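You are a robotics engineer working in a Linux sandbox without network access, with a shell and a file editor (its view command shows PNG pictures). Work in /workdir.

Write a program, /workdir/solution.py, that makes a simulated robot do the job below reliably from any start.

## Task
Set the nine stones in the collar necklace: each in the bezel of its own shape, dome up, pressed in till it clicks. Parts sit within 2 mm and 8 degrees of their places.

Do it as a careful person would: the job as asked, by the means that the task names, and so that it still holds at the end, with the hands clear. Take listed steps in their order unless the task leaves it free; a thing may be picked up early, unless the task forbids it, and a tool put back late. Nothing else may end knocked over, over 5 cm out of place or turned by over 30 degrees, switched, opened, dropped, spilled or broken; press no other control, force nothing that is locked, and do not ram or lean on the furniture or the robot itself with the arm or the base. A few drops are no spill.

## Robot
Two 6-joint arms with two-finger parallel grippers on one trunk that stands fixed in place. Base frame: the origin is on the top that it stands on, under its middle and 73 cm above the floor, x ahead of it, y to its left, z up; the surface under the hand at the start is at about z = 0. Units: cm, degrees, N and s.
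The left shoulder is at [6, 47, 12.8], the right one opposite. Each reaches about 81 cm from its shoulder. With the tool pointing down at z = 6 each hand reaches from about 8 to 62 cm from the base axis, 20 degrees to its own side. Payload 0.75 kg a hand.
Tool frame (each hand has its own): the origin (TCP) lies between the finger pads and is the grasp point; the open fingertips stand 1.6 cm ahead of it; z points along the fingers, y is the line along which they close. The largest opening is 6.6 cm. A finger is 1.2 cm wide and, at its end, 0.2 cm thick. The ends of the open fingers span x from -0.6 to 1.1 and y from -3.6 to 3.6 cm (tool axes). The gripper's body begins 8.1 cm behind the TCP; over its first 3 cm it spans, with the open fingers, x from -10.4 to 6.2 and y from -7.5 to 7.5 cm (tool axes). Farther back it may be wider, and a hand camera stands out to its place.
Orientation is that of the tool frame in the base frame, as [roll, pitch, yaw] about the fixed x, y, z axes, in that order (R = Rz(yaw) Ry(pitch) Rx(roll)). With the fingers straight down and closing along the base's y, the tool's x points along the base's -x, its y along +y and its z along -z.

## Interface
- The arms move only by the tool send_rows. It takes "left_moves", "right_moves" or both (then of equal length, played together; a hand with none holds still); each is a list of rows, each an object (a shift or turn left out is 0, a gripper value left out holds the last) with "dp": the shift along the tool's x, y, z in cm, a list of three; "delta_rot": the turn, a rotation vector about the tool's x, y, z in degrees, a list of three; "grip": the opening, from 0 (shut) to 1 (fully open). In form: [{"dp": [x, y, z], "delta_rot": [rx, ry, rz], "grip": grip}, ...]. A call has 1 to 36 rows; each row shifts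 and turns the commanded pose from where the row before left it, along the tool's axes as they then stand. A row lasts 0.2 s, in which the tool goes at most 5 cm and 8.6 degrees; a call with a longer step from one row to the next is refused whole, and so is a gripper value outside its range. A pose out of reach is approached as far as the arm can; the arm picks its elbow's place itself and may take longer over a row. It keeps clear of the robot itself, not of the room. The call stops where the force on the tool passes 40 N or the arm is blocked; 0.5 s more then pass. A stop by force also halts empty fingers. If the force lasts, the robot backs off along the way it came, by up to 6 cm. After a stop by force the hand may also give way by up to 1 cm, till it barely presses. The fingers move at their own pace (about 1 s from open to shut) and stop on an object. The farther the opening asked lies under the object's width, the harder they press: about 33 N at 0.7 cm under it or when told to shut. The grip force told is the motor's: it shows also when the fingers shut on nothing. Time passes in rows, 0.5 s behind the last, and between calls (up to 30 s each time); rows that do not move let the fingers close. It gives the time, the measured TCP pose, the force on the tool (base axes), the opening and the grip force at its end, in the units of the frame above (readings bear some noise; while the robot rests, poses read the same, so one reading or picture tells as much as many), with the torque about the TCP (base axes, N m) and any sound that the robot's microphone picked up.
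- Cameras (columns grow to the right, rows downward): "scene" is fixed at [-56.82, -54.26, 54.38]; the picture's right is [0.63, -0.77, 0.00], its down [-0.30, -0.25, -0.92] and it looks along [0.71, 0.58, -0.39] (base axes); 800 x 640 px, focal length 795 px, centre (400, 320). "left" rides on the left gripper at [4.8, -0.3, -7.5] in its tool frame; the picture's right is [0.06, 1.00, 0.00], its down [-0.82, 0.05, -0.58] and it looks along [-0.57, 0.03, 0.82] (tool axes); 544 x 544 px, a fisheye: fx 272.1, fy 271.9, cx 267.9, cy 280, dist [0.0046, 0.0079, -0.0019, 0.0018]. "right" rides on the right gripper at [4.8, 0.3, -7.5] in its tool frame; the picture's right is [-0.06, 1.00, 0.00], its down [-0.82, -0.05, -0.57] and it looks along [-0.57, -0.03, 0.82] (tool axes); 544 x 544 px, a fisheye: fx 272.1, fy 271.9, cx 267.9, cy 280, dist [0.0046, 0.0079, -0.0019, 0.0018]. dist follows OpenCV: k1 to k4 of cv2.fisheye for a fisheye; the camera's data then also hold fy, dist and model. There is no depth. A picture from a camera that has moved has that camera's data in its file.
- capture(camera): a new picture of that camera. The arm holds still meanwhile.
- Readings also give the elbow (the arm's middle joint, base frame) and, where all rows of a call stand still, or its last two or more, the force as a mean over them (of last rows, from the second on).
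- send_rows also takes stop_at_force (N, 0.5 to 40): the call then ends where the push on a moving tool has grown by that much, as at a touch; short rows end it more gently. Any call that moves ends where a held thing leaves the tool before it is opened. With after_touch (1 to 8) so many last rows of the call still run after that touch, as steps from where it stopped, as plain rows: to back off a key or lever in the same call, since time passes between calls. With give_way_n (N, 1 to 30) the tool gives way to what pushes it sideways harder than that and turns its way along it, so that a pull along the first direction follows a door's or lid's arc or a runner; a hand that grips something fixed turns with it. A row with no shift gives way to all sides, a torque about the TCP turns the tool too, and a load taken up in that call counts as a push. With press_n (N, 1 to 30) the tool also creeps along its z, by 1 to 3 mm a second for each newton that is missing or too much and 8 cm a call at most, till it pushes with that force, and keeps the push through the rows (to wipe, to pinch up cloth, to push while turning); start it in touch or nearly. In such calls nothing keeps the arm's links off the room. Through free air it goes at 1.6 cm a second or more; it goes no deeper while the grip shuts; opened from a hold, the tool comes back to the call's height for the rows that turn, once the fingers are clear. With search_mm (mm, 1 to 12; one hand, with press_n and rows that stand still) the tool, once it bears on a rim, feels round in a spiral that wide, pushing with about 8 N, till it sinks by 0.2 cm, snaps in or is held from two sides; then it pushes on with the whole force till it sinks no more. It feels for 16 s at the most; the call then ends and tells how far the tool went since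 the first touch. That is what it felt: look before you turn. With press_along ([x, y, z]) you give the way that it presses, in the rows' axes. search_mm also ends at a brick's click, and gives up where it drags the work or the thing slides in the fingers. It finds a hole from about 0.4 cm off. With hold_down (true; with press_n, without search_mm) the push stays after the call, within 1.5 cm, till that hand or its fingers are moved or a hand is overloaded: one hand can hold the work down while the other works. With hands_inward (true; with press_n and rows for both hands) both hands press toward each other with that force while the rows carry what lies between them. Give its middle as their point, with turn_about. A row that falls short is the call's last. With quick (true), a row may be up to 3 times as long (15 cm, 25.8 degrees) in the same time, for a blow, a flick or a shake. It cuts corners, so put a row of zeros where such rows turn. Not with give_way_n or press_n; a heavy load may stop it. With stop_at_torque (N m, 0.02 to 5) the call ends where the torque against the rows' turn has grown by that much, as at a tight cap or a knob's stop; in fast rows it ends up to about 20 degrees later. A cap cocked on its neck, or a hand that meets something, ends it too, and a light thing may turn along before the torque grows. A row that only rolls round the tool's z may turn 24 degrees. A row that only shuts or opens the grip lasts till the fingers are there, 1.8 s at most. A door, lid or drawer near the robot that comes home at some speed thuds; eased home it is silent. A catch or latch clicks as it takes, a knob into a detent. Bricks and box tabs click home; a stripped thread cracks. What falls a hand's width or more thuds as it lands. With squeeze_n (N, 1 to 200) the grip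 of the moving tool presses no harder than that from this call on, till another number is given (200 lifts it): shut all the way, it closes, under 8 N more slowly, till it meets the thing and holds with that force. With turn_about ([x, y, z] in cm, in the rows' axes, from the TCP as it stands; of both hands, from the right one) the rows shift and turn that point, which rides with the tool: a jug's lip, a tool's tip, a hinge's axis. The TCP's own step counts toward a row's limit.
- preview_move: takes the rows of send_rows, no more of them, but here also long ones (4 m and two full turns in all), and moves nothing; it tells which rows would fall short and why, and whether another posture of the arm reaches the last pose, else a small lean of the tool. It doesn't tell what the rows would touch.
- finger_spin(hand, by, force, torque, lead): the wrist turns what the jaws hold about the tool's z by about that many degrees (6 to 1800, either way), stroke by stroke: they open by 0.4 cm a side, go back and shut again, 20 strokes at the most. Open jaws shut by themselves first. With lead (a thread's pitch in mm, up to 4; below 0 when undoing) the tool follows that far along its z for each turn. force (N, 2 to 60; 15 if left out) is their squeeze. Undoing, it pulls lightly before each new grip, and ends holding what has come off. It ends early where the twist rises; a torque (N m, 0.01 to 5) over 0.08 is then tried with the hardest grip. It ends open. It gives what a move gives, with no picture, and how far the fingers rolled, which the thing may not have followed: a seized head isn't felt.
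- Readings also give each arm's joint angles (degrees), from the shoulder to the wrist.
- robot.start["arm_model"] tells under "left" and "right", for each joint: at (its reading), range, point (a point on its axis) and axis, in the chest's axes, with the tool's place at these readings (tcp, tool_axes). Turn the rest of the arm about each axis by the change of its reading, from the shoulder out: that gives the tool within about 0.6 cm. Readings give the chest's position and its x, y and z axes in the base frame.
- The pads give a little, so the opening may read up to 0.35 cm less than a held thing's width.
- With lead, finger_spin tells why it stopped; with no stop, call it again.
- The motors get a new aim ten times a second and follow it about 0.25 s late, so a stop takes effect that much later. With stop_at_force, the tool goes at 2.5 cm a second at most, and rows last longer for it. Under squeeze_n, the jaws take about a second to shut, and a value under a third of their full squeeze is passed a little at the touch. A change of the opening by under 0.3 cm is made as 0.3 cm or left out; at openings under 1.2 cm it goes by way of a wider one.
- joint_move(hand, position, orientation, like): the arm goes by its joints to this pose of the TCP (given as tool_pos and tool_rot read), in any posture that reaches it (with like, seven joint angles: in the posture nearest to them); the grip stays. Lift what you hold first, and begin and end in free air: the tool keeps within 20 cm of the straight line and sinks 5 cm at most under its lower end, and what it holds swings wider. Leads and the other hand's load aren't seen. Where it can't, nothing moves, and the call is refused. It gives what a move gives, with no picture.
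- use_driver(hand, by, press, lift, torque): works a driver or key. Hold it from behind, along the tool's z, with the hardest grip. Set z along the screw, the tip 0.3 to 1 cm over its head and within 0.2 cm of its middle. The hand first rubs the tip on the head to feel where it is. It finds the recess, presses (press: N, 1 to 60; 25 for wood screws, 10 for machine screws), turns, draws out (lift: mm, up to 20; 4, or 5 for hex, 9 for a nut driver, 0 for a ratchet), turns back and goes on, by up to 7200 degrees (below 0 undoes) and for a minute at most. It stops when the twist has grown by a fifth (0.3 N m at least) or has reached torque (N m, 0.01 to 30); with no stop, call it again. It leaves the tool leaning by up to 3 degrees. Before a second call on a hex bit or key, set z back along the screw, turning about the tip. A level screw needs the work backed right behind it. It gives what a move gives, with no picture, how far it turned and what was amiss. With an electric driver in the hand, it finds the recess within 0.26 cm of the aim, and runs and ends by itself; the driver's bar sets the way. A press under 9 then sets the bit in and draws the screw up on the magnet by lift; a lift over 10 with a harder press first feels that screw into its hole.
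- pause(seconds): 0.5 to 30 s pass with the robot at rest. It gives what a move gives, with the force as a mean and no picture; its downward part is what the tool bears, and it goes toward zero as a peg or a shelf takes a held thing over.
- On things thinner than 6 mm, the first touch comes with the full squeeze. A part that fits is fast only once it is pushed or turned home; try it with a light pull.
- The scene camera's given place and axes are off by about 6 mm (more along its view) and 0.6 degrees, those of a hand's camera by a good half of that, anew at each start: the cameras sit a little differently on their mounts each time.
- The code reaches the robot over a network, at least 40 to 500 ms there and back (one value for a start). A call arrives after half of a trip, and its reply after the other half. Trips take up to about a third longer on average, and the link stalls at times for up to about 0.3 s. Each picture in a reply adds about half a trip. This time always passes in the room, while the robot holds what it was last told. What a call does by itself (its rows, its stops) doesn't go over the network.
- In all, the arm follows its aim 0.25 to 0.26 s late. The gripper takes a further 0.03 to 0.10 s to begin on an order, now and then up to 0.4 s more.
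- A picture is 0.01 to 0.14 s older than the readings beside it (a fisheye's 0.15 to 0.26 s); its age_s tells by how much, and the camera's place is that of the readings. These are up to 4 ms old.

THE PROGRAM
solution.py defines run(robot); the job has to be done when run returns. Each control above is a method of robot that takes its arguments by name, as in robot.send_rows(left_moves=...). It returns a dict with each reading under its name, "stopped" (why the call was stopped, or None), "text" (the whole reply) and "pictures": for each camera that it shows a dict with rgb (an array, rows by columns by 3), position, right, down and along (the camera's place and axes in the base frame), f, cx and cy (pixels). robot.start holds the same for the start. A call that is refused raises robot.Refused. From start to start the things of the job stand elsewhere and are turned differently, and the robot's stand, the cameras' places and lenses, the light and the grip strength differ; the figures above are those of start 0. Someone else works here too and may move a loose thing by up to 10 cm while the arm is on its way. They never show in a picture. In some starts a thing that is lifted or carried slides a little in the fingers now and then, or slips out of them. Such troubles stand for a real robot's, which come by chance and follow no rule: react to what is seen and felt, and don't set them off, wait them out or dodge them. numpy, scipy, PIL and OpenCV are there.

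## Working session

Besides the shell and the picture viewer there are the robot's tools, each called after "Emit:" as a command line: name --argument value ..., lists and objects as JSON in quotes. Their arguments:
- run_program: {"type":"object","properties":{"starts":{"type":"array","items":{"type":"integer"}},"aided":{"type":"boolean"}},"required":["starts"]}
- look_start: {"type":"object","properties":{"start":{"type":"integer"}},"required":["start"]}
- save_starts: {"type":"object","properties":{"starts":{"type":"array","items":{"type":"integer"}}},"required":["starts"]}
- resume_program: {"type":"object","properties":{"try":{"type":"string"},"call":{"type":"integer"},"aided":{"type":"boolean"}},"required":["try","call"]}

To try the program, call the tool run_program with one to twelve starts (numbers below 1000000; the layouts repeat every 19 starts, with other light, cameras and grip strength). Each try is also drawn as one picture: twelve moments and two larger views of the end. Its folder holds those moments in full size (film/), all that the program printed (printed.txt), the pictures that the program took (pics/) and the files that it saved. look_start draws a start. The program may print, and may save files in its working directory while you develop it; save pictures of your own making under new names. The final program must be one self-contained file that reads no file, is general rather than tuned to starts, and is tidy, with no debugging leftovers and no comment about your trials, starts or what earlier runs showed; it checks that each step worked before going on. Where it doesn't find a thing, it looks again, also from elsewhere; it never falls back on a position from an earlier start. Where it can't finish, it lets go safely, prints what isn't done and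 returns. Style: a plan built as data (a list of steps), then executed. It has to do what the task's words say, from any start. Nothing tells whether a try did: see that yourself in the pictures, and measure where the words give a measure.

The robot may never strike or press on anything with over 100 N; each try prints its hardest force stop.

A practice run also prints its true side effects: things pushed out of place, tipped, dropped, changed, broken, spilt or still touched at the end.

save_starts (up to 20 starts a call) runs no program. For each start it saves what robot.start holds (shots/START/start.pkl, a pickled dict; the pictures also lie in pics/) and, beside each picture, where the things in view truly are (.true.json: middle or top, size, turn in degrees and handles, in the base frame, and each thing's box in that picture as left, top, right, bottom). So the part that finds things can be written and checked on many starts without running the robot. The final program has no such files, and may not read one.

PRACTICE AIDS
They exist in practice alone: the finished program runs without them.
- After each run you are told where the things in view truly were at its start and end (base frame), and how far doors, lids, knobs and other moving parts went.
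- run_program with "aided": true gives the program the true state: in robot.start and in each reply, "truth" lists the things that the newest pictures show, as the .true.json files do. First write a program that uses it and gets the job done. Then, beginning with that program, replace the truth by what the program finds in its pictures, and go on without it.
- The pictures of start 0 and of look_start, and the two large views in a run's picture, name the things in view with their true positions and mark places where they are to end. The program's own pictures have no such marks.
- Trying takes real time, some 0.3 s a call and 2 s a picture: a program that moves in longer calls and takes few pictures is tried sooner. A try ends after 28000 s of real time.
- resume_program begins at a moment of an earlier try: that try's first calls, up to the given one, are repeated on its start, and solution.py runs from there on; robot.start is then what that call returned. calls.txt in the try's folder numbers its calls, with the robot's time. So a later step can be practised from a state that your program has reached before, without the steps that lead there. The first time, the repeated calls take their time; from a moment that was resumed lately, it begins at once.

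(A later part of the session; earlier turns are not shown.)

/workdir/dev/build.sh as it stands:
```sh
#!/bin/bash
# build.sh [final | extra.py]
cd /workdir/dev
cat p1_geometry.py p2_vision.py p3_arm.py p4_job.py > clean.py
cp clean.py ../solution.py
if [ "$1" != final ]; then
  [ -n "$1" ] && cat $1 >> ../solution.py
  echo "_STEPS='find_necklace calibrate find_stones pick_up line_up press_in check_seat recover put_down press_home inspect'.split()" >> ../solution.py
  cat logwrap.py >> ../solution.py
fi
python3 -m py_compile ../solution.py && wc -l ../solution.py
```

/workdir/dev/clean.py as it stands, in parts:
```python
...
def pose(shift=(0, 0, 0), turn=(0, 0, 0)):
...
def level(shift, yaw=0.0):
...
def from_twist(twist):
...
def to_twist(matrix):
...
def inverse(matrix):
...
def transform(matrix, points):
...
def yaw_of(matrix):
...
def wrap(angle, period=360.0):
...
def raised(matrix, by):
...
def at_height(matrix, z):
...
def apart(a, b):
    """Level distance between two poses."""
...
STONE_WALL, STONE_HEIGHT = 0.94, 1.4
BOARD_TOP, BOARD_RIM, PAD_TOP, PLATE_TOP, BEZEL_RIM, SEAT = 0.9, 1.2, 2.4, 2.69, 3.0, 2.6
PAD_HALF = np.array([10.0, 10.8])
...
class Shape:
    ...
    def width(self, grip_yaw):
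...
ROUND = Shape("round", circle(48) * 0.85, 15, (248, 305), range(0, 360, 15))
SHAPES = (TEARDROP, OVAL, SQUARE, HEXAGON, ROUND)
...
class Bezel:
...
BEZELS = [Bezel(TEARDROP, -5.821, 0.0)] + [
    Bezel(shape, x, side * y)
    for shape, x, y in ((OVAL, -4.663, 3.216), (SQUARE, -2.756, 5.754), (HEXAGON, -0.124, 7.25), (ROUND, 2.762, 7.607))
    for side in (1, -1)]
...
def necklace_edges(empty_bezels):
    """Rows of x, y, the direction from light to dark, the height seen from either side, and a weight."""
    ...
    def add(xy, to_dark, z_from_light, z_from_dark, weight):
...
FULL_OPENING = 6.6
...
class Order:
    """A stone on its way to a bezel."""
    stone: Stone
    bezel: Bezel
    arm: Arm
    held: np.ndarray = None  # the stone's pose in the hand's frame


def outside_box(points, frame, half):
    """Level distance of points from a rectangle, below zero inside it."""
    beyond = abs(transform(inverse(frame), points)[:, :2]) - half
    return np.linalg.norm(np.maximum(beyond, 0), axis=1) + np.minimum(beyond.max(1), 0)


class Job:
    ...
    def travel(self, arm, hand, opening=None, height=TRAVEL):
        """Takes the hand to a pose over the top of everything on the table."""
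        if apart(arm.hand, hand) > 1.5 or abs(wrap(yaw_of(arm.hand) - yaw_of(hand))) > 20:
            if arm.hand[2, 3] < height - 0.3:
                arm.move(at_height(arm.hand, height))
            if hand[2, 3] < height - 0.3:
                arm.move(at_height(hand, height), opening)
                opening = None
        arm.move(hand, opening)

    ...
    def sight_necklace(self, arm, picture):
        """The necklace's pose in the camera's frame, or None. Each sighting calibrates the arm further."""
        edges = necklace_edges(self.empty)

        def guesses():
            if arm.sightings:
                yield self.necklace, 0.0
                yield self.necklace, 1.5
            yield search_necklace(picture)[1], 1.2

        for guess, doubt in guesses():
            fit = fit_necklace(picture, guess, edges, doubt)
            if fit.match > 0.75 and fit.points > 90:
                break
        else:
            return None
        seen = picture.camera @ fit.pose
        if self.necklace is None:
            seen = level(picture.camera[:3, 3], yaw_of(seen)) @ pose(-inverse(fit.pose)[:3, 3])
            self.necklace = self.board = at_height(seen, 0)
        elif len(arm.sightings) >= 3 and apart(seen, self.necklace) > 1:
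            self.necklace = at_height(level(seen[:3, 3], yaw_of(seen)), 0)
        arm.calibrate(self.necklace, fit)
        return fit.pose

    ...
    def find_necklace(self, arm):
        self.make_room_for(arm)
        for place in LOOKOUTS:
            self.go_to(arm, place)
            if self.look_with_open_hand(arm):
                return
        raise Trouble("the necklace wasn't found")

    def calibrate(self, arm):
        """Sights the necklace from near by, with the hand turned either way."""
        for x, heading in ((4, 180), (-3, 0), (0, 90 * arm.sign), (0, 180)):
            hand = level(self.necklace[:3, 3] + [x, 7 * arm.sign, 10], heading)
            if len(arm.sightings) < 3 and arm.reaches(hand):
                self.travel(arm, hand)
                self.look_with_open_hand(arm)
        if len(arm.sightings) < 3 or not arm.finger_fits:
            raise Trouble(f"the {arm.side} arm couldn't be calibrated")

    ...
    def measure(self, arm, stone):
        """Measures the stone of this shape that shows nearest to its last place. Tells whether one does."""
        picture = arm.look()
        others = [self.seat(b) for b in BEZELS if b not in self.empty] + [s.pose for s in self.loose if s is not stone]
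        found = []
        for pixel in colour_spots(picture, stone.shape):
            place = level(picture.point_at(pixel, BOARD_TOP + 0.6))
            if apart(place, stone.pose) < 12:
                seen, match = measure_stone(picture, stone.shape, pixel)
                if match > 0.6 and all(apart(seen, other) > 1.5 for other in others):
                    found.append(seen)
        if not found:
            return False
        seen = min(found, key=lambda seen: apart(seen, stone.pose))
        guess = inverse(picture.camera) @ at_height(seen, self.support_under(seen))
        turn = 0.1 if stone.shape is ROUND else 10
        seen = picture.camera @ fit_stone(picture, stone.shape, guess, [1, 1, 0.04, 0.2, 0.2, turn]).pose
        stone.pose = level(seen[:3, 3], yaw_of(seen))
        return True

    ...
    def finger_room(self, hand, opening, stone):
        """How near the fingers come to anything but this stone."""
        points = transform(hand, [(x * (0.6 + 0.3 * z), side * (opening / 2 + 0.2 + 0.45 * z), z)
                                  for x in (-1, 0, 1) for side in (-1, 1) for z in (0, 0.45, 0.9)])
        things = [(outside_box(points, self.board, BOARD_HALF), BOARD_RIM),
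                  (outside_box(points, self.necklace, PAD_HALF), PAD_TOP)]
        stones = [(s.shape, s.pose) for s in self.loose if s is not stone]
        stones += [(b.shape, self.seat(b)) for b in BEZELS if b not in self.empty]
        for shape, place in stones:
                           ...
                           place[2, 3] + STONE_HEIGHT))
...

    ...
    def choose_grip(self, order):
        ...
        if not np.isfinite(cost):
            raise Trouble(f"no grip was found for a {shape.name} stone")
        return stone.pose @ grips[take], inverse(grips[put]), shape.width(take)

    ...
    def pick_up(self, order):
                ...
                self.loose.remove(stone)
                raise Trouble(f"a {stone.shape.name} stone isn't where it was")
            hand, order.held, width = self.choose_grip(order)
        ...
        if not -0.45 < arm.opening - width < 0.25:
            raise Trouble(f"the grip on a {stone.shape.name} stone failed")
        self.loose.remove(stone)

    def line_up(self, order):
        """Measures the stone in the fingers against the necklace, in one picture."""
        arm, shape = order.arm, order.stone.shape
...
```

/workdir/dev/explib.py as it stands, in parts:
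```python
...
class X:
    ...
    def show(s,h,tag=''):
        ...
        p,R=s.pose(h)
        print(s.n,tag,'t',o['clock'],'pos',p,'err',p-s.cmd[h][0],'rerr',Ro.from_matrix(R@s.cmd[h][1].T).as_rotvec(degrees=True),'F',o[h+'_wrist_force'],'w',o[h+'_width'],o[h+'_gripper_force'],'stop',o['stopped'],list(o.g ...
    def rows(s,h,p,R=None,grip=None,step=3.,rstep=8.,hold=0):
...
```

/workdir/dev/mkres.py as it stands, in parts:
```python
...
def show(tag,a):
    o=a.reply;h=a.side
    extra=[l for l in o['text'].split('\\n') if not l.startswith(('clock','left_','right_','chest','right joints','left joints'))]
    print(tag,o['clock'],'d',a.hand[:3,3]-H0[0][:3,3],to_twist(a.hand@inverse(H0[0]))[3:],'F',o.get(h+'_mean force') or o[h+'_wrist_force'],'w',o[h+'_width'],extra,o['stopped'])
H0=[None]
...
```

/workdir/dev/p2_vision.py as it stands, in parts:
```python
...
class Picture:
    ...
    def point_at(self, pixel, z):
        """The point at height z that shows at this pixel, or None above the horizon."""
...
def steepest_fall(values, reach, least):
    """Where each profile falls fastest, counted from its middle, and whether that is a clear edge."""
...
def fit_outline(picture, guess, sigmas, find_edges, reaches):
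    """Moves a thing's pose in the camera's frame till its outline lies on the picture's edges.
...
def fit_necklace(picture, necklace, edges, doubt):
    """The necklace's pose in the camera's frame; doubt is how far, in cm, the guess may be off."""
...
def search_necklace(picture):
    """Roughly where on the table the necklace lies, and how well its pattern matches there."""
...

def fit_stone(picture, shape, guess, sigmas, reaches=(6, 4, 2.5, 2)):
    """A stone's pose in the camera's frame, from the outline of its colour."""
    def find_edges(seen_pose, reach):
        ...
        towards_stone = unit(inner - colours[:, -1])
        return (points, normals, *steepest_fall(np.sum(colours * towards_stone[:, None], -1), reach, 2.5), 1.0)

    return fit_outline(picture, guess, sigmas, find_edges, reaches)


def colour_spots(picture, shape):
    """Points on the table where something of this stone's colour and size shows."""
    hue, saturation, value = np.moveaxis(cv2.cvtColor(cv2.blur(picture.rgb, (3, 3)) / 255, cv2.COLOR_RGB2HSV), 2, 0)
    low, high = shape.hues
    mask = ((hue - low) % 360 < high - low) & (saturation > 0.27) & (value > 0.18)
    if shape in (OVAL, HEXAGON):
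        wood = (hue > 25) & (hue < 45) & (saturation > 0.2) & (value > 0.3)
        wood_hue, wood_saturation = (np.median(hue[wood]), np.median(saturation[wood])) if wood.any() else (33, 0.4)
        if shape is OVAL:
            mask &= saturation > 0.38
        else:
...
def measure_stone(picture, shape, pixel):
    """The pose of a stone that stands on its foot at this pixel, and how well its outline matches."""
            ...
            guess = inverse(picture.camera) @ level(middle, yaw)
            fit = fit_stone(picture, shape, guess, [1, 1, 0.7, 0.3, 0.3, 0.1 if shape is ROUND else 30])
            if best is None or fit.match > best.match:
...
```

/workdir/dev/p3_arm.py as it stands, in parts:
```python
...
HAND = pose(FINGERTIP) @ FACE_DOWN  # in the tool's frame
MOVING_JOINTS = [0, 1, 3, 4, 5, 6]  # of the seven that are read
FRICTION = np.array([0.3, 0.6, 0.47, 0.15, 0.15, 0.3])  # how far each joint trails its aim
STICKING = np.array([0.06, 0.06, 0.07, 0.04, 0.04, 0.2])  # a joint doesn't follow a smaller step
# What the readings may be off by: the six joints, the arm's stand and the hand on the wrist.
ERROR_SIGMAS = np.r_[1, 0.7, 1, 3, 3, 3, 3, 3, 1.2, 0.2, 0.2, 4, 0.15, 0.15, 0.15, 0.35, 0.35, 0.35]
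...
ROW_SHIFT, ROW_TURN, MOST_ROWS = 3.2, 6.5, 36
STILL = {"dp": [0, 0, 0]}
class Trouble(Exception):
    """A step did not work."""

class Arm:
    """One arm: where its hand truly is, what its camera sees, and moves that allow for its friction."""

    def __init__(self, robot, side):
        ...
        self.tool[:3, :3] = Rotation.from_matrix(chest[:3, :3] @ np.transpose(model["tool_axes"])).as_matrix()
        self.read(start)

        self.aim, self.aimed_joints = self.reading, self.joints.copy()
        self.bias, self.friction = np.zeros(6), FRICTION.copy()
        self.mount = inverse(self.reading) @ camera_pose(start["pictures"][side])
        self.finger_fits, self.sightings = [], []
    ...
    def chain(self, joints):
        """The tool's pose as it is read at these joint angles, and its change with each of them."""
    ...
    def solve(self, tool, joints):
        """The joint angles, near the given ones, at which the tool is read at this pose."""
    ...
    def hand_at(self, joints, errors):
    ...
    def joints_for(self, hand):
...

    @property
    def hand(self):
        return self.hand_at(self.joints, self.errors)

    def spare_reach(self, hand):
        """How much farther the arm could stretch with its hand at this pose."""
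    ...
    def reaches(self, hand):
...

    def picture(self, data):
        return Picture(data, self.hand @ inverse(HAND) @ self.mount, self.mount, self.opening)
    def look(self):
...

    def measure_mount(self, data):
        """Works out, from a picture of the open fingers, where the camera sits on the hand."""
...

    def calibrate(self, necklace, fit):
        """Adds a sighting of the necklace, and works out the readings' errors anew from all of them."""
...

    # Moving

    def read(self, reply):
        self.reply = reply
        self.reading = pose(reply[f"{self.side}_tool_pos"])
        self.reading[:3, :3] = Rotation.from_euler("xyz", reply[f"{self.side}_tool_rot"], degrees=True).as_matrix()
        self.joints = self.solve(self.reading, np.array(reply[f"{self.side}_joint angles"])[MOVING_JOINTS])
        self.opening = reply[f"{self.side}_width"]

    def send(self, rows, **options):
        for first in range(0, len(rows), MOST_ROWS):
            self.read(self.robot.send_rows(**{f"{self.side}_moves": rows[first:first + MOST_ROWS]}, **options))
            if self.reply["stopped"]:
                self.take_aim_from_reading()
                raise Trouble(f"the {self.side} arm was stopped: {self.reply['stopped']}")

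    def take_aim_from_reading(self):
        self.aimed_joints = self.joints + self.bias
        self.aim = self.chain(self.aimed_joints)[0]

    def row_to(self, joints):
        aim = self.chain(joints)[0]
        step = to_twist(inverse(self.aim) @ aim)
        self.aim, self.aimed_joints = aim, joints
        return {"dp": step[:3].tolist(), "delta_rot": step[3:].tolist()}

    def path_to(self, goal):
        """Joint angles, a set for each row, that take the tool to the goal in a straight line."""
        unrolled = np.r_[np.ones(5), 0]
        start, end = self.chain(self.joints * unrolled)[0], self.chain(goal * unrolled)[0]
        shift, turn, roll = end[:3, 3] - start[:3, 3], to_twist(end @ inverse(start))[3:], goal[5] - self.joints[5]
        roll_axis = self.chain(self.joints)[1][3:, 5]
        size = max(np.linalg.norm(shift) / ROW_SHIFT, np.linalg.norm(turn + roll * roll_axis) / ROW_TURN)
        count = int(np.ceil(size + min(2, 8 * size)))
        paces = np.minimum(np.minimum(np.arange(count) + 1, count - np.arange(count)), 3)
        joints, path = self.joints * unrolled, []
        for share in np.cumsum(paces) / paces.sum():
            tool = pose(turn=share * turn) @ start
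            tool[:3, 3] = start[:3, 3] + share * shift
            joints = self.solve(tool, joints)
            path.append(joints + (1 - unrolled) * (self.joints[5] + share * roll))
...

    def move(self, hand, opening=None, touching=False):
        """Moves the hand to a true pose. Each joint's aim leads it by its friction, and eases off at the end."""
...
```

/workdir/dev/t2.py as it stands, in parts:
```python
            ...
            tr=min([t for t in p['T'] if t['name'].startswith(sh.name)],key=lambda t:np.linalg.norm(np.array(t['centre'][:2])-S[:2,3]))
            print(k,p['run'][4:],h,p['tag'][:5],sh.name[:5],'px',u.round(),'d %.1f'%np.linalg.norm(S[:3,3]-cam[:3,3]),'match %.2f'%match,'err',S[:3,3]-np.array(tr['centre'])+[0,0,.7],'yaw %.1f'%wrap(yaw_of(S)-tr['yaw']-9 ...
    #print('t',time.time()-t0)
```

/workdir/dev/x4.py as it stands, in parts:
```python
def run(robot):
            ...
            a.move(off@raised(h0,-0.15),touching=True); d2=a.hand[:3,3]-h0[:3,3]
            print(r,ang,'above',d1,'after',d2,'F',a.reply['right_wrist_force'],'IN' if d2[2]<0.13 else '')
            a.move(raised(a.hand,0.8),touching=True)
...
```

```bash
cd /workdir/dev; python3 - <<'E'
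s=open('p3_arm.py').read()
head,rest=s.split("    # Moving\n")
head=head.replace('''FRICTION = np.array([0.3, 0.6, 0.47, 0.15, 0.15, 0.3])  # how far each joint trails its aim
STICKING = np.array([0.06, 0.06, 0.07, 0.04, 0.04, 0.2])  # a joint doesn't follow a smaller step
''','''STIFFNESS = np.array([43, 265, 227, 78, 37, 10.4])  # N m for each radian that a joint is held off its aim
FRICTION = np.array([0.24, 0.55, 0.46, 0, 0, 0])  # how far a joint trails its aim
STICKING = np.array([0.05, 0.05, 0.06, 0, 0, 0])  # a joint doesn't follow a smaller step
SCATTER = np.array([0.06, 0.14, 0.16, 0.07, 0.16, 0.12])  # of where a joint comes to rest
''')
head=head.replace('''class Arm:
''','''class Lag:
    """Learns, with a Kalman filter for each joint, how far its aim has to lead it: by a bias, and by its
    friction along the way that it turns."""

    def __init__(self):
        self.state = np.c_[np.zeros(6), FRICTION]
        self.spread = np.zeros((6, 2, 2))
        self.doubt(0.5)

    def lead(self, way):
        return self.state[:, 0] + way * self.state[:, 1]

    def doubt(self, by):
        self.spread[:, 0, 0] += by ** 2
        self.spread[:, 1, 1] += (0.5 * by * FRICTION) ** 2

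    def learn(self, step, way, short):
        size = min(abs(step[:5]).max() + 0.2 * abs(step[5]), 50)
        self.doubt(0.03 + 0.012 * size)
        terms = np.c_[np.ones(6), way] * ((way != 0) | (FRICTION == 0))[:, None]
        gain = np.einsum("jab,jb->ja", self.spread, terms)
        variance = np.sum(gain * terms, axis=1) + SCATTER ** 2 + (0.006 * size) ** 2
        self.state += gain * (short / variance)[:, None]
        self.spread -= np.einsum("ja,jb,j->jab", gain, gain, 1 / variance)


class Arm:
''')
head=head.replace('''        self.read(start)

        self.aim, self.aimed_joints = self.reading, self.joints.copy()
        self.bias, self.friction = np.zeros(6), FRICTION.copy()
''','''        self.clicks = 0
        self.read(start)

        self.lag = Lag()
        self.aim, self.aimed_joints = self.reading, self.joints
''')
moving='''    # Moving

    def read(self, reply):
        self.reply = reply
        self.reading = pose(reply[f"{self.side}_tool_pos"])
        self.reading[:3, :3] = Rotation.from_euler("xyz", reply[f"{self.side}_tool_rot"], degrees=True).as_matrix()
        self.joints = self.solve(self.reading, np.array(reply[f"{self.side}_joint angles"])[MOVING_JOINTS])
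        self.opening = reply[f"{self.side}_width"]
        self.clicks += any(line.startswith("heard") and ("snap" in line or "click" in line)
                           for line in reply.get("text", "").splitlines())

    def send(self, rows):
        for first in range(0, len(rows), MOST_ROWS):
            self.read(self.robot.send_rows(**{f"{self.side}_moves": rows[first:first + MOST_ROWS]}))
            if self.reply["stopped"]:
                self.aimed_joints = self.joints + self.lag.lead(0)
                self.aim = self.chain(self.aimed_joints)[0]
                self.lag.doubt(0.6)
                raise Trouble(f"the {self.side} arm was stopped: {self.reply['stopped']}")

    def rows_to(self, joints, least=1):
        """Rows that take the aim to these joint angles."""
        whole = to_twist(inverse(self.aim) @ self.chain(joints)[0])
        count = max(int(max(np.linalg.norm(whole[:3]) / 4.8, np.linalg.norm(whole[3:]) / 8.4)) + 1, least)
        steps = [to_twist(inverse(from_twist(whole * row / count)) @ from_twist(whole * (row + 1) / count))
                 for row in range(count)]
        self.aim, self.aimed_joints = self.aim @ from_twist(whole), joints
        return [{"dp": step[:3].tolist(), "delta_rot": step[3:].tolist()} for step in steps]

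    def path_to(self, goal):
        """Joint angles, a set for each row, that take the tool to the goal in a straight line."""
        unrolled = np.r_[np.ones(5), 0]
        start, end = self.chain(self.joints * unrolled)[0], self.chain(goal * unrolled)[0]
        shift, turn, roll = end[:3, 3] - start[:3, 3], to_twist(end @ inverse(start))[3:], goal[5] - self.joints[5]
        roll_axis = self.chain(self.joints)[1][3:, 5]
        size = max(np.linalg.norm(shift) / ROW_SHIFT, np.linalg.norm(turn + roll * roll_axis) / ROW_TURN)
        count = 2 if size < 1 else int(np.ceil(size + 2))
        paces = np.minimum(np.minimum(np.arange(count) + 1, count - np.arange(count)), 3)
        joints, path = self.joints * unrolled, []
        for share in np.cumsum(paces) / paces.sum():
            tool = pose(turn=share * turn) @ start
            tool[:3, 3] = start[:3, 3] + share * shift
            joints = self.solve(tool, joints)
            path.append(joints + (1 - unrolled) * (self.joints[5] + share * roll))
        return path

    def without_sticking(self, goal):
        """Nearly the same place, reached with no joint making a step that it wouldn't follow."""
        slopes = self.chain(goal)[1] * np.array([1, 1, 0.5, 0.03, 0.03, 0.03])[:, None]
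        step = wanted = goal - self.joints
        free = np.ones(6, bool)
        while np.any(small := free & (abs(step) < STICKING)):
            free[np.argmax(small)] = False
            step = np.zeros(6)
            step[free] = np.linalg.lstsq(slopes[:, free], slopes @ wanted, rcond=None)[0]
        return self.joints + step

    def move(self, hand, opening=None, touching=False):
        """Moves the hand to a true pose, and learns from where it comes to rest unless it may touch there."""
        if not self.reaches(hand):
            raise Trouble(f"the {self.side} arm doesn't reach {hand[:3, 3].round(1)}")
        start, goal = self.joints, self.without_sticking(self.joints_for(hand))
        rows, way, last = [], np.zeros(6), start
        for joints in self.path_to(goal):
            moved = abs(joints - last) > 0.9 * STICKING
            way, last = np.where(moved, np.sign(joints - last), way), np.where(moved, joints, last)
            rows += self.rows_to(joints + self.lag.lead(way))
        if opening is not None:
            rows[0]["grip"] = min(opening / FULL_OPENING, 1)
        self.send(rows + [STILL] * 2)
        if not touching:
            self.lag.learn(goal - start, way, goal - self.joints)

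    def miss(self, hand):
        """How far the hand is beside a pose, and how far above it."""
        return apart(self.hand, hand), self.hand[2, 3] - hand[2, 3]

    def come_down(self, hand, within, first=0.6):
        """Reaches a pose exactly: from above, so that no joint has to turn back, and anew if it is missed."""
        for _ in range(4):
            self.move(raised(hand, first))
            self.move(hand)
            beside, above = self.miss(hand)
            if beside < within and abs(above) < 1.5 * within:
                return
        if beside > 3 * within or abs(above) > 4 * within:
            raise Trouble(f"the {self.side} hand didn't get to {hand[:3, 3].round(1)}")

    def push(self, hand, force):
        """Aims so far beyond a pose that the soft joints, held there, push straight down with this force."""
        goal = self.joints_for(hand)
        give = np.degrees(np.degrees(-force * self.chain(goal)[1][2] / 100) / STIFFNESS)
        way = np.sign(give) * (abs(give) > STICKING)
        self.send(self.rows_to(goal + self.lag.lead(way) + give, 4) + [STILL] * 2)

    def grip(self, opening):
        self.send([{"grip": min(opening / FULL_OPENING, 1)}])


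'''
open('p3_arm.py','w').write(head+moving)
E
cat > p4_job.py <<'E'
# ---------------------------------------------------------------------------------------------------
# The job

GRIP_HEIGHT = 0.48  # of the fingertips over the foot of the stone that they hold
GRIP_ROOM = 1.0  # the fingers open this much wider than a stone to take it
RESTING = 2.7  # height of a stone's foot in its bezel before it is pressed
CARRY = 5.0  # height of a carried stone's foot
TRAVEL = 5.8  # least height of the empty fingertips on their way
PUSHES = (8, 20, 26, 32)
BOARD_HALF = np.array([13.0, 27.0])
POSTS = ((0, 0, 4.5), (6, 47, 8.5), (6, -47, 8.5))  # the robot's trunk and shoulders: x, y, radius
GRIPPER_MIDDLE, GRIPPER_HALF = np.array([-1.5, 0]), np.array([9.3, 7.5])  # its body, in the hand's frame
LOOKOUTS = ((24, 20, 27), (36, 24, 24), (14, 24, 24), (28, 4, 19), (40, 10, 16))  # for the left hand
PARKED = (32, 47, 20)
FREE_SPOTS = ((-7.8, -8.6), (-7.8, 8.6), (2.5, -2.5), (2.5, 2.5))  # on the pad, in the necklace's frame
MOST_SETBACKS = 6  # for one bezel


@dataclass(eq=False)
class Stone:
    shape: Shape
    pose: np.ndarray
    awkward: bool = False  # it has to be put down and taken anew before it can be set


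@dataclass(eq=False)
class Order:
    """A stone on its way to its bezel, or to a free spot first."""
    stone: Stone
    bezel: Bezel
    arm: Arm
    spot: np.ndarray = None
    held: np.ndarray = None  # the stone's pose in the hand's frame
    width: float = None  # the opening that is read while it is held


def outside_box(points, frame, half):
    """Level distance of points from a rectangle, below zero inside it."""
    beyond = abs(transform(inverse(frame), points)[:, :2]) - half
    return np.linalg.norm(np.maximum(beyond, 0), axis=1) + np.minimum(beyond.max(1), 0)


class Job:
    def __init__(self, robot):
        self.robot = robot
        self.arms = [Arm(robot, "right"), Arm(robot, "left")]
        self.necklace = self.board = None
        self.views, self.loose = [], []
        self.filled, self.clicked = {}, set()  # filled tells the order that brought each bezel its stone
        self.setbacks = dict.fromkeys(BEZELS, 0)
        self.searched = self.inspected = False

    @property
    def empty(self):
        return [bezel for bezel in BEZELS if bezel not in self.filled]

    def seat(self, bezel):
        return self.necklace @ bezel.seat

    def goal(self, order):
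        return self.seat(order.bezel) if order.spot is None else order.spot

    def on_pad(self, point):
        return outside_box([point], self.necklace, PAD_HALF)[0] < 0

    # Getting about

    def travel(self, arm, hand, opening=None, height=TRAVEL):
        """Takes the hand to a pose over the top of everything on the table."""
        if apart(arm.hand, hand) > 1.5 or abs(wrap(yaw_of(arm.hand) - yaw_of(hand))) > 20:
            if arm.hand[2, 3] < height - 0.5:
                arm.move(at_height(arm.hand, height))
            if hand[2, 3] < height - 0.5:
                arm.move(at_height(hand, height), opening)
                opening = None
        arm.move(hand, opening)

    def go_to(self, arm, place):
        self.travel(arm, level(np.multiply(place, (1, arm.sign, 1)), 180), FULL_OPENING)

    def park(self, arm):
        if apart(arm.hand, level(np.multiply(PARKED, (1, arm.sign, 1)))) > 5:
            self.go_to(arm, PARKED)

    def make_room_for(self, arm):
        for other in self.arms:
            if other is not arm:
                self.park(other)

    # The necklace

    def sight_necklace(self, arm, picture):
        """The necklace's pose in the camera's frame, or None. Each sighting calibrates the arm further."""
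        edges = necklace_edges(self.empty)

        def guesses():
            if arm.sightings:
                yield self.necklace, 0.0
                yield self.necklace, 1.5
            yield search_necklace(picture)[1], 1.2

        for guess, doubt in guesses():
            fit = fit_necklace(picture, guess, edges, doubt)
            if fit.match > 0.7 and fit.points > 70:
                break
        else:
            return None
        seen = picture.camera @ fit.pose
        if self.necklace is None:
            seen = level(picture.camera[:3, 3], yaw_of(seen)) @ pose(-inverse(fit.pose)[:3, 3])
            self.necklace = self.board = at_height(seen, 0)
        elif len(arm.sightings) >= 3 and apart(seen, self.necklace) > 1:
            self.necklace = at_height(level(seen[:3, 3], yaw_of(seen)), 0)
        arm.calibrate(self.necklace, fit)
        return fit.pose

    def look_with_open_hand(self, arm):
        data = self.robot.capture(camera=arm.side)["pictures"][arm.side]
        arm.measure_mount(data)
        self.views.append((arm, arm.joints, arm.picture(data)))
        return self.sight_necklace(arm, self.views[-1][2]) is not None

    def find_necklace(self, arm):
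        self.make_room_for(arm)
        for place in LOOKOUTS:
            self.go_to(arm, place)
            if self.look_with_open_hand(arm):
                return
        raise Trouble("the necklace wasn't found")

    def calibrate(self, arm):
        """Sights the necklace from near by, with the hand turned either way."""
        for x, heading in ((4, 180), (-3, 0), (0, 90 * arm.sign), (0, 180)):
            hand = level(self.necklace[:3, 3] + [x, 7 * arm.sign, 10], heading)
            if not arm.calibrated and arm.reaches(hand):
                self.travel(arm, hand)
                self.look_with_open_hand(arm)
        if not arm.calibrated:
            raise Trouble(f"the {arm.side} arm couldn't be calibrated")

    # Finding stones

    def new_spots(self, picture, shape, but=None):
        """Pixels and rough poses of what shows of this shape's colour and is no known stone, but this one."""
        known = [(stone.pose, 2.5) for stone in self.loose if stone.shape is shape and stone is not but]
        known += [(self.seat(bezel), 1.8) for bezel in self.filled if bezel.shape is shape]
        spots = []
        for pixel in colour_spots(picture, shape):
            def foot_at(z):
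                return level(picture.point_at(pixel, z + 0.6) - [0, 0, 0.6])

            if all(apart(foot_at(place[2, 3]), place) > margin for place, margin in known):
                spots.append((pixel, foot_at(PAD_TOP if self.on_pad(foot_at(PAD_TOP)[:3, 3]) else BOARD_TOP)))
        return spots

    def note_stones(self, picture, but=None):
        for shape in SHAPES:
            if shape is not but:
                self.loose += [Stone(shape, place) for _, place in self.new_spots(picture, shape)]

    def stones_missing(self):
        return any(sum(s.shape is shape for s in self.loose) < sum(b.shape is shape for b in self.empty)
                   for shape in SHAPES)

    def find_stones(self):
        for arm, joints, picture in reversed(self.views):
            picture.camera = arm.hand_at(joints, arm.errors) @ inverse(HAND) @ arm.mount
            self.note_stones(picture)
        self.views = []
        arms = sorted(self.arms, key=lambda arm: abs(arm.hand[1, 3]))
        for place in LOOKOUTS:
            for arm in arms:
                if self.stones_missing():
                    self.make_room_for(arm)
                    self.go_to(arm, place)
                    self.note_stones(arm.look())
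        self.searched = True

    def measure(self, arm, stone):
        """Measures the stone of this shape that shows nearest to its last place. Tells whether one does."""
        picture = arm.look()
        found = [measure_stone(picture, stone.shape, pixel)
                 for pixel, place in self.new_spots(picture, stone.shape, stone) if apart(place, stone.pose) < 12]
        found = [seen for seen, match in found if match > 0.6]
        if not found:
            return False
        seen = min(found, key=lambda seen: apart(seen, stone.pose))
        supports = (PAD_TOP, PLATE_TOP, BEZEL_RIM) if self.on_pad(seen[:3, 3]) else (0.0, BOARD_TOP)
        guess = inverse(picture.camera) @ at_height(seen, min(supports, key=lambda z: abs(z - seen[2, 3])))
        seen = picture.camera @ fit_stone(picture, stone.shape, guess, [1, 1, 0.04, 0.2, 0.2, 10]).pose
        stone.pose = level(seen[:3, 3], yaw_of(seen))
        self.note_stones(picture, stone.shape)
        return True

    # Choosing grips

    def finger_room(self, hand, opening, stone):
        """How near the fingers come to anything but this stone."""
        points = transform(hand, [(x * (0.6 + 0.3 * z), side * (opening / 2 + 0.2 + 0.45 * z), z)
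                                  for x in (-1, 0, 1) for side in (-1, 1) for z in (0, 0.45, 0.9)])
        things = [(outside_box(points, self.board, BOARD_HALF), BOARD_RIM),
                  (outside_box(points, self.necklace, PAD_HALF), PAD_TOP)]
        stones = [(s.shape, s.pose) for s in self.loose if s is not stone]
        stones += [(bezel.shape, self.seat(bezel)) for bezel in self.filled]
        for shape, place in stones:
            things.append((np.linalg.norm(points[:, :2] - place[:2, 3], axis=1) - shape.radius - 0.1,
                           place[2, 3] + STONE_HEIGHT))
        return min(np.where(points[:, 2] < top, distance, np.inf).min() for distance, top in things)

    def hand_cost(self, arm, hand):
        """How awkward a pose of the hand is for the arm; infinite where it can't take it."""
        body = hand @ pose(np.r_[GRIPPER_MIDDLE, 0])
        room = min(outside_box([(x, y, 0)], body, GRIPPER_HALF)[0] - radius for x, y, radius in POSTS)
        if room < 0.5 or not arm.reaches(at_height(hand, TRAVEL)):
            return np.inf
        return max(3 - room, 0) + max(abs(arm.joints_for(hand)[5]) - 155, 0) / 5

    def grip_cost(self, arm, hand, opening, stone):
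        return self.hand_cost(arm, hand) + 8 * max(0.7 - self.finger_room(hand, opening, stone), 0)

    def hand_over(self, arm, point):
        """A pose with the fingertips at this point that needs little turning and is easy for the arm."""
        turns = sorted(range(-165, 181, 15), key=abs)
        hands = [level(point, yaw_of(arm.hand) + turn) for turn in turns]
        return min(hands, key=lambda hand: np.ceil(self.hand_cost(arm, hand)))

    def choose_grip(self, order):
        """The hand's pose to take the stone, the stone's pose in the hand that this gives, and its width."""
        arm, stone, shape, goal = order.arm, order.stone, order.stone.shape, self.goal(order)
        inwards = np.degrees(np.arctan2(*(transform(self.necklace, (-1.5, 0, 0)) - goal[:3, 3])[1::-1]))
        grips, taking, setting = {}, {}, {}
        for yaw in shape.grip_yaws:
            grips[yaw] = level((shape.grip_x, 0, GRIP_HEIGHT), yaw)
            take, put = stone.pose @ grips[yaw], goal @ grips[yaw]
            taking[yaw] = self.grip_cost(arm, take, shape.width(yaw) + GRIP_ROOM, stone)
            taking[yaw] += abs(wrap(yaw_of(take) - yaw_of(arm.hand))) / 120
            setting[yaw] = self.grip_cost(arm, put, shape.width(yaw) + 0.2, stone)
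            setting[yaw] += 1 - np.cos(np.radians(yaw_of(put) - inwards))
        cost, take, put = min((taking[a] + setting[b], a, b) for a in grips for b in grips if (a - b) % shape.period == 0)
        if not np.isfinite(cost):
            stone.awkward = True
            raise Trouble(f"no grip was found for a {shape.name} stone")
        return stone.pose @ grips[take], inverse(grips[put]), shape.width(take)

    # Setting a stone

    def pick_up(self, order):
        arm, stone = order.arm, order.stone
        self.make_room_for(arm)
        hand = self.hand_over(arm, stone.pose[:3, 3])
        for _ in range(4):
            self.travel(arm, at_height(hand, TRAVEL), FULL_OPENING)
            if not self.measure(arm, stone):
                self.forget(stone)
                raise Trouble(f"a {stone.shape.name} stone isn't where it was")
            hand, order.held, width = self.choose_grip(order)
            if apart(hand, arm.hand) < 2.5:
                break
        self.travel(arm, at_height(hand, max(stone.pose[2, 3] + 3, 4.8)), width + GRIP_ROOM, 4.8)
        arm.come_down(raised(hand, STONE_HEIGHT - GRIP_HEIGHT + 0.25), 0.15)
        arm.move(hand)
        if max(map(abs, arm.miss(hand))) > 0.13:
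            arm.come_down(hand, 0.1)
        arm.grip(0)
        self.forget(stone)
        order.width = arm.opening
        if not -0.45 < arm.opening - width < 0.25:
            raise Trouble(f"the grip on a {stone.shape.name} stone failed")

    def forget(self, stone):
        self.loose.remove(stone)
        self.searched = False

    def measure_in_hand(self, order):
        """Measures the stone in the fingers against the necklace, in one picture."""
        arm, shape = order.arm, order.stone.shape
        if abs(arm.opening - order.width) > 0.4:
            raise Trouble(f"a {shape.name} stone has left the fingers")
        picture = arm.look()
        stone = fit_held_stone(picture, shape, inverse(picture.camera) @ arm.hand @ order.held)
        if stone.match < 0.5:
            raise Trouble(f"a {shape.name} stone doesn't show in the fingers")
        necklace = self.sight_necklace(arm, picture)
        camera = picture.camera if necklace is None else self.necklace @ inverse(necklace)
        order.held = inverse(arm.hand) @ camera @ stone.pose

    def carry(self, order):
        self.travel(order.arm, at_height(self.goal(order), CARRY) @ inverse(order.held), height=CARRY + GRIP_HEIGHT)
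        self.measure_in_hand(order)

    def let_go(self, arm):
        arm.grip(arm.opening + 0.7)
        arm.move(raised(arm.hand, 1.2))
        arm.move(at_height(arm.hand, TRAVEL))

    def put_down(self, order):
        arm = order.arm
        hand = order.spot @ inverse(order.held)
        arm.come_down(raised(hand, 0.3), 0.15)
        arm.move(raised(hand, -0.05), touching=True)
        self.let_go(arm)
        order.stone.pose, order.stone.awkward = order.spot, False
        self.loose.append(order.stone)

    def lower_in(self, order):
        """Lowers the stone into its bezel. Where it stays on the rim, it is lifted and measured again."""
        arm = order.arm
        for attempt in range(3):
            if attempt:
                arm.move(raised(arm.hand, 1.0))
                self.carry(order)
            hand = at_height(self.seat(order.bezel), RESTING) @ inverse(order.held)
            arm.come_down(raised(hand, BEZEL_RIM - RESTING + 0.2), 0.08)
            arm.move(raised(hand, -0.18), touching=True)
            if arm.miss(hand)[1] < 0.13:
                break
        self.let_go(arm)
        self.filled[order.bezel] = order

    def check_seat(self, order):
        """Makes sure that the stone lies in its bezel."""
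        arm, shape, bezel = order.arm, order.stone.shape, order.bezel
        picture = arm.look()
        necklace = self.sight_necklace(arm, picture)
        necklace = inverse(picture.camera) @ self.necklace if necklace is None else necklace
        resting = necklace @ at_height(bezel.seat, RESTING)
        fit = fit_stone(picture, shape, resting, [0.3, 0.3, 0.08, 3, 3, 5])
        off = to_twist(inverse(resting) @ fit.pose)
        if fit.match < 0.6 or np.linalg.norm(off[:2]) > 0.13 or np.linalg.norm(off[3:5]) > 6 or abs(off[5]) > 9:
            del self.filled[bezel]
            self.note_stones(picture)
            raise Trouble(f"a {shape.name} stone isn't in its bezel")

    def press(self, order):
        """Pushes the stone straight down with the shut fingertips, harder and harder, till it clicks."""
        arm, clicks = order.arm, order.arm.clicks
        top = self.hand_over(arm, at_height(self.seat(order.bezel), RESTING + STONE_HEIGHT)[:3, 3])
        self.travel(arm, at_height(top, TRAVEL), 0)
        arm.come_down(raised(top, 0.3), 0.08)
        if arm.opening > 0.3:
            raise Trouble(f"the {arm.side} fingers don't shut")
        arm.move(raised(top, -0.1), touching=True)
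        for force in PUSHES:
            if arm.clicks == clicks:
                arm.push(raised(top, -0.05), force)
        if arm.clicks > clicks:
            self.clicked.add(order.bezel)
        arm.push(top, 0)
        arm.move(raised(top, 0.8))
        arm.move(at_height(top, TRAVEL))
        if order.bezel not in self.clicked:
            raise Trouble(f"a {order.stone.shape.name} stone didn't click")

    def hover_over_bezel(self, order):
        self.make_room_for(order.arm)
        self.travel(order.arm, self.hand_over(order.arm, at_height(self.seat(order.bezel), TRAVEL)[:3, 3]), FULL_OPENING)

    def inspect(self):
        """Looks the necklace over from above: each stone that clicked has to show in its bezel."""
        arm = min(self.arms, key=lambda arm: abs(arm.hand[1, 3]))
        self.travel(arm, level(self.necklace[:3, 3] + [-3, 7 * arm.sign, 10], 180), FULL_OPENING)
        picture = arm.look()
        self.sight_necklace(arm, picture)
        self.inspected = True

    def recover(self):
        """Frees the hands after a step that didn't work."""
        for arm in self.arms:
            if arm.hand[2, 3] < 8:
                self.let_go(arm)

    # Planning

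    def free_spot(self, arms):
        spots = [self.necklace @ level((x, y, PAD_TOP), 90) for x, y in FREE_SPOTS]
        return max(spots, key=lambda spot: (all(apart(spot, stone.pose) > 4 for stone in self.loose),
                                            min(arm.spare_reach(spot) for arm in arms)))

    def steps_for(self, stone, bezel):
        ends = [at_height(end, TRAVEL) for end in (stone.pose, self.seat(bezel))]
        arm = max(self.arms, key=lambda arm: min(map(arm.spare_reach, ends)))
        steps = []
        if stone.awkward or min(map(arm.spare_reach, ends)) < 3:
            giver, arm = (max(self.arms, key=lambda arm: arm.spare_reach(end)) for end in ends)
            order = Order(stone, bezel, giver, self.free_spot((giver, arm)))
            steps += [(step, order) for step in (self.pick_up, self.carry, self.put_down)]
        order = Order(stone, bezel, arm)
        return steps + [(step, order) for step in (self.pick_up, self.carry, self.lower_in, self.check_seat, self.press)]

    def plan(self):
        """The steps that follow from what is known now, each a method with its arguments."""
        steps = [(step, arm) for arm in reversed(self.arms) if not arm.calibrated
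                 for step in (self.find_necklace, self.calibrate)]
        if steps or (self.stones_missing() and not self.searched):
            return steps + [(self.find_stones,)]
        wanted = [bezel for bezel in BEZELS if bezel not in self.clicked and self.setbacks[bezel] < MOST_SETBACKS]
        steps = [(step, self.filled[bezel]) for bezel in wanted if bezel in self.filled
                 for step in (self.hover_over_bezel, self.check_seat, self.press)]
        errands = []
        for shape in SHAPES:
            bezels = [bezel for bezel in wanted if bezel.shape is shape and bezel not in self.filled]
            stones = [stone for stone in self.loose if stone.shape is shape]
            ways = np.reshape([apart(self.seat(bezel), stone.pose) ** 2 for bezel in bezels for stone in stones],
                              (len(bezels), len(stones)))
            errands += [self.steps_for(stones[s], bezels[b]) for b, s in zip(*optimize.linear_sum_assignment(ways))]
        at_work = min(self.arms, key=lambda arm: abs(arm.hand[1, 3]))
        errands.sort(key=lambda errand: (not self.on_pad(errand[0][1].stone.pose[:3, 3]),
                                         sum(order.arm is not at_work for _, order in (errand[0], errand[-1]))))
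        steps += [step for errand in errands for step in errand]
        return steps if steps or self.inspected else [(self.inspect,)]


def run(robot):
    job = Job(robot)
    for _ in range(40):
        plan = job.plan()
        if not plan:
            break
        for step, *arguments in plan:
            try:
                step(*arguments)
            except Trouble as trouble:
                print(f"Trying again: {trouble}.")
                for order in arguments:
                    if isinstance(order, Order):
                        job.setbacks[order.bezel] += 1
                job.recover()
                break
    for arm in job.arms:
        job.park(arm)
    print("Set:", len(job.clicked))
E
python3 - <<'E'
s=open('/workdir/dev/p3_arm.py').read()
s=s.replace('''    def picture(self, data):''','''    @property
    def calibrated(self):
        return len(self.sightings) >= 3 and bool(self.finger_fits)

    def picture(self, data):''')
open('/workdir/dev/p3_arm.py','w').write(s)
s=open('/workdir/dev/p2_vision.py').read()
s=s.replace('''        return (points, normals, *steepest_fall(np.sum(colours * towards_stone[:, None], -1), reach, 2.5), 1.0)

    return fit_outline(picture, guess, sigmas, find_edges, reaches)
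''','''        return (points, normals, *steepest_fall(np.sum(colours * towards_stone[:, None], -1), reach, 2.5), 1.0)

    return fit_outline(picture, guess, [*sigmas[:5], 0.1 if shape is ROUND else sigmas[5]], find_edges, reaches)


def fit_held_stone(picture, shape, guess):
    """Like fit_stone, for a stone that may have slid in the fingers."""
    fit = fit_stone(picture, shape, guess, [0.3, 0.3, 0.08, 1, 1.5, 5])
    if fit.match < 0.8:
        slid = max((fit_stone(picture, shape, guess @ pose((x, 0, 0)), [0.6, 0.6, 0.3, 8, 8, 8], (12, 8, 6, 4, 2.5, 2))
                    for x in (0, -0.4, 0.4)), key=lambda fit: fit.match)
        if slid.match > fit.match + 0.12:
            return slid
    return fit
''')
s=s.replace("[1, 1, 0.7, 0.3, 0.3, 0.1 if shape is ROUND else 30]","[1, 1, 0.7, 0.3, 0.3, 30]")
open('/workdir/dev/p2_vision.py','w').write(s)
E
cat > logwrap.py <<'E'


# ---- development wrapper
import pickle as _pickle, time as _time, traceback as _tb
class _Log:
    def __init__(s,r):
        s._r=r; s.start=r.start; s.Refused=r.Refused; s.log=[]; s.tag=''; s.t0=_time.time(); s.clock=0
    def __getattr__(s,name):
        def f(**k):
            t=_time.time()
            o=getattr(s._r,name)(**k)
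            s.clock=o.get('clock',s.clock)
            kept=dict(o)
            if 'pictures' in o: kept['pictures']={c:{a:b for a,b in p.items() if a!='rgb'} for c,p in (o['pictures'] or {}).items()}
            s.log.append(dict(name=name,tag=s.tag,args=k,out=kept,wall=_time.time()-t))
            if name!='capture':
                extra=[l for l in o['text'].split('\n') if not l.startswith(('clock','left_','right_','chest','left joints','right joints'))]
                if extra or o.get('stopped'): print('   #%d TEXT'%len(s.log),extra,o.get('stopped'))
            return o
        return f
    def note(s,**k):
        if s.log: s.log[-1].setdefault('notes',{}).update(k)
_R=[None]
def _patch(owner,name,after=None,before=None):
    f=getattr(owner,name) if not isinstance(owner,dict) else owner[name]
    def g(*a,**k):
        c=before(*a,**k) if before else None
        r=f(*a,**k)
        if after: after(r,c,*a,**k)
        return r
    if isinstance(owner,dict): owner[name]=g
    else: setattr(owner,name,g)
def _n(): return '#%d t=%.0f'%(len(_R[0].log),_R[0].clock)
def _err(s,hand):
    e=to_twist(s.hand@inverse(hand)); e[:3]=s.hand[:3,3]-hand[:3,3]; return e
def _move_after(r,c,s,hand,*a,**k):
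    _R[0].note(hand=s.hand,target=hand,q=s.joints,q0=c[0],goal=c[1],aimq=s.aimed_joints,lag=s.lag.state.copy(),lag0=c[2],touching=k.get('touching',False),side=s.side)
    print('  ',_n(),s.side[0],'touch' if k.get('touching') else 'move',hand[:3,3],'%.0f'%yaw_of(hand),'err',_err(s,hand),'F',np.array(s.reply[s.side+'_wrist_force']),'w',s.opening)
_patch(Arm,'move',_move_after,lambda s,hand,*a,**k:(s.joints.copy(),s.without_sticking(s.joints_for(hand)),s.lag.state.copy()))
_patch(Arm,'push',lambda r,c,s,hand,f:print('  ',_n(),s.side[0],'push',f,'err',_err(s,hand),'F',np.array(s.reply.get(s.side+'_mean force') or s.reply[s.side+'_wrist_force'])))
_patch(Arm,'grip',lambda r,c,s,o:print('  ',_n(),s.side[0],'grip %.2f'%o,'moved',s.hand[:3,3]-c[:3,3],'w',s.opening,s.reply[s.side+'_gripper_force']),lambda s,*a,**k:s.hand)
_patch(Arm,'calibrate',lambda r,c,s,N,fit:print('  ',_n(),s.side[0],'calib pts',fit.points,'match %.2f'%fit.match,'pred miss',c),lambda s,N,fit:to_twist(inverse(fit.pose)@inverse(s.hand@inverse(HAND)@s.mount)@N))
_patch(Arm,'measure_mount',lambda r,c,s,d:print('  ',_n(),s.side[0],'mount',s.mount[:3,3],[(round(float(f.match),2),inverse(f.pose)[:3,3]) for f in s.finger_fits[-1:]]))
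def _look_after(r,c,s): _R[0].note(camera=r.camera,mount=s.mount.copy(),opening=s.opening,hand=s.hand,q=s.joints,side=s.side)
_patch(Arm,'look',_look_after)
def _fs_after(r,c,picture,shape,guess,sigmas,*a):
    if sigmas[0]<1 or sigmas[2]<0.1:
        _R[0].log[-1].setdefault('fits',[]).append((shape.name,guess,r.pose,r.match,sigmas))
        print('  ',_n(),'fit_stone',shape.name,'match %.2f'%r.match,'vs guess',to_twist(inverse(guess)@r.pose),'world',to_twist(picture.camera@r.pose))
_patch(globals(),'fit_stone',_fs_after)
def _step_before(name):
    def f(job,*a):
        o=a[0] if a else None
        _R[0].tag=name
        print(_n(),'STEP',name,getattr(o,'side',''),*((o.stone.shape.name,o.arm.side,o.stone.pose[:3,3],'bezel',BEZELS.index(o.bezel)) if isinstance(o,Order) else ()))
    return f
def _step_after(r,c,job,*a):
    o=a[0] if a else None
    _R[0].note(necklace=job.necklace,held=getattr(o,'held',None),empty=[BEZELS.index(b) for b in job.empty])
    if o is None and job.necklace is not None: print('    necklace',to_twist(job.necklace),'loose',[(s.shape.name[0],s.pose[:3,3].round(1).tolist()) for s in job.loose])
    if isinstance(o,Order) and o.held is not None and _R[0].tag in ('pick_up','carry'): print('    held',to_twist(o.held))
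for _s in _STEPS:
    if hasattr(Job,_s): _patch(Job,_s,_step_after,_step_before(_s))
_run=run
def run(robot):
    np.set_printoptions(precision=2,suppress=True,linewidth=250)
    r=_R[0]=_Log(robot)
    try: _run(r)
    except Exception: _tb.print_exc(file=__import__('sys').stdout)
    finally:
        print('wall',round(_time.time()-r.t0),'in pictures',round(sum(e['wall'] for e in r.log if e['name']=='capture')),'n',sum(e['name']=='capture' for e in r.log),'in moves',round(sum(e['wall'] for e in r.log if e['name']!='capture')),'clock',r.clock)
        _pickle.dump(dict(start=robot.start,log=r.log),open('log.pkl','wb'))
E
sed -i "s/_STEPS='[a-z_ ]*'/_STEPS='find_necklace calibrate find_stones pick_up carry lower_in check_seat recover put_down press inspect hover_over_bezel'/" build.sh; ./build.sh
```

```text
1266 ../solution.py
```

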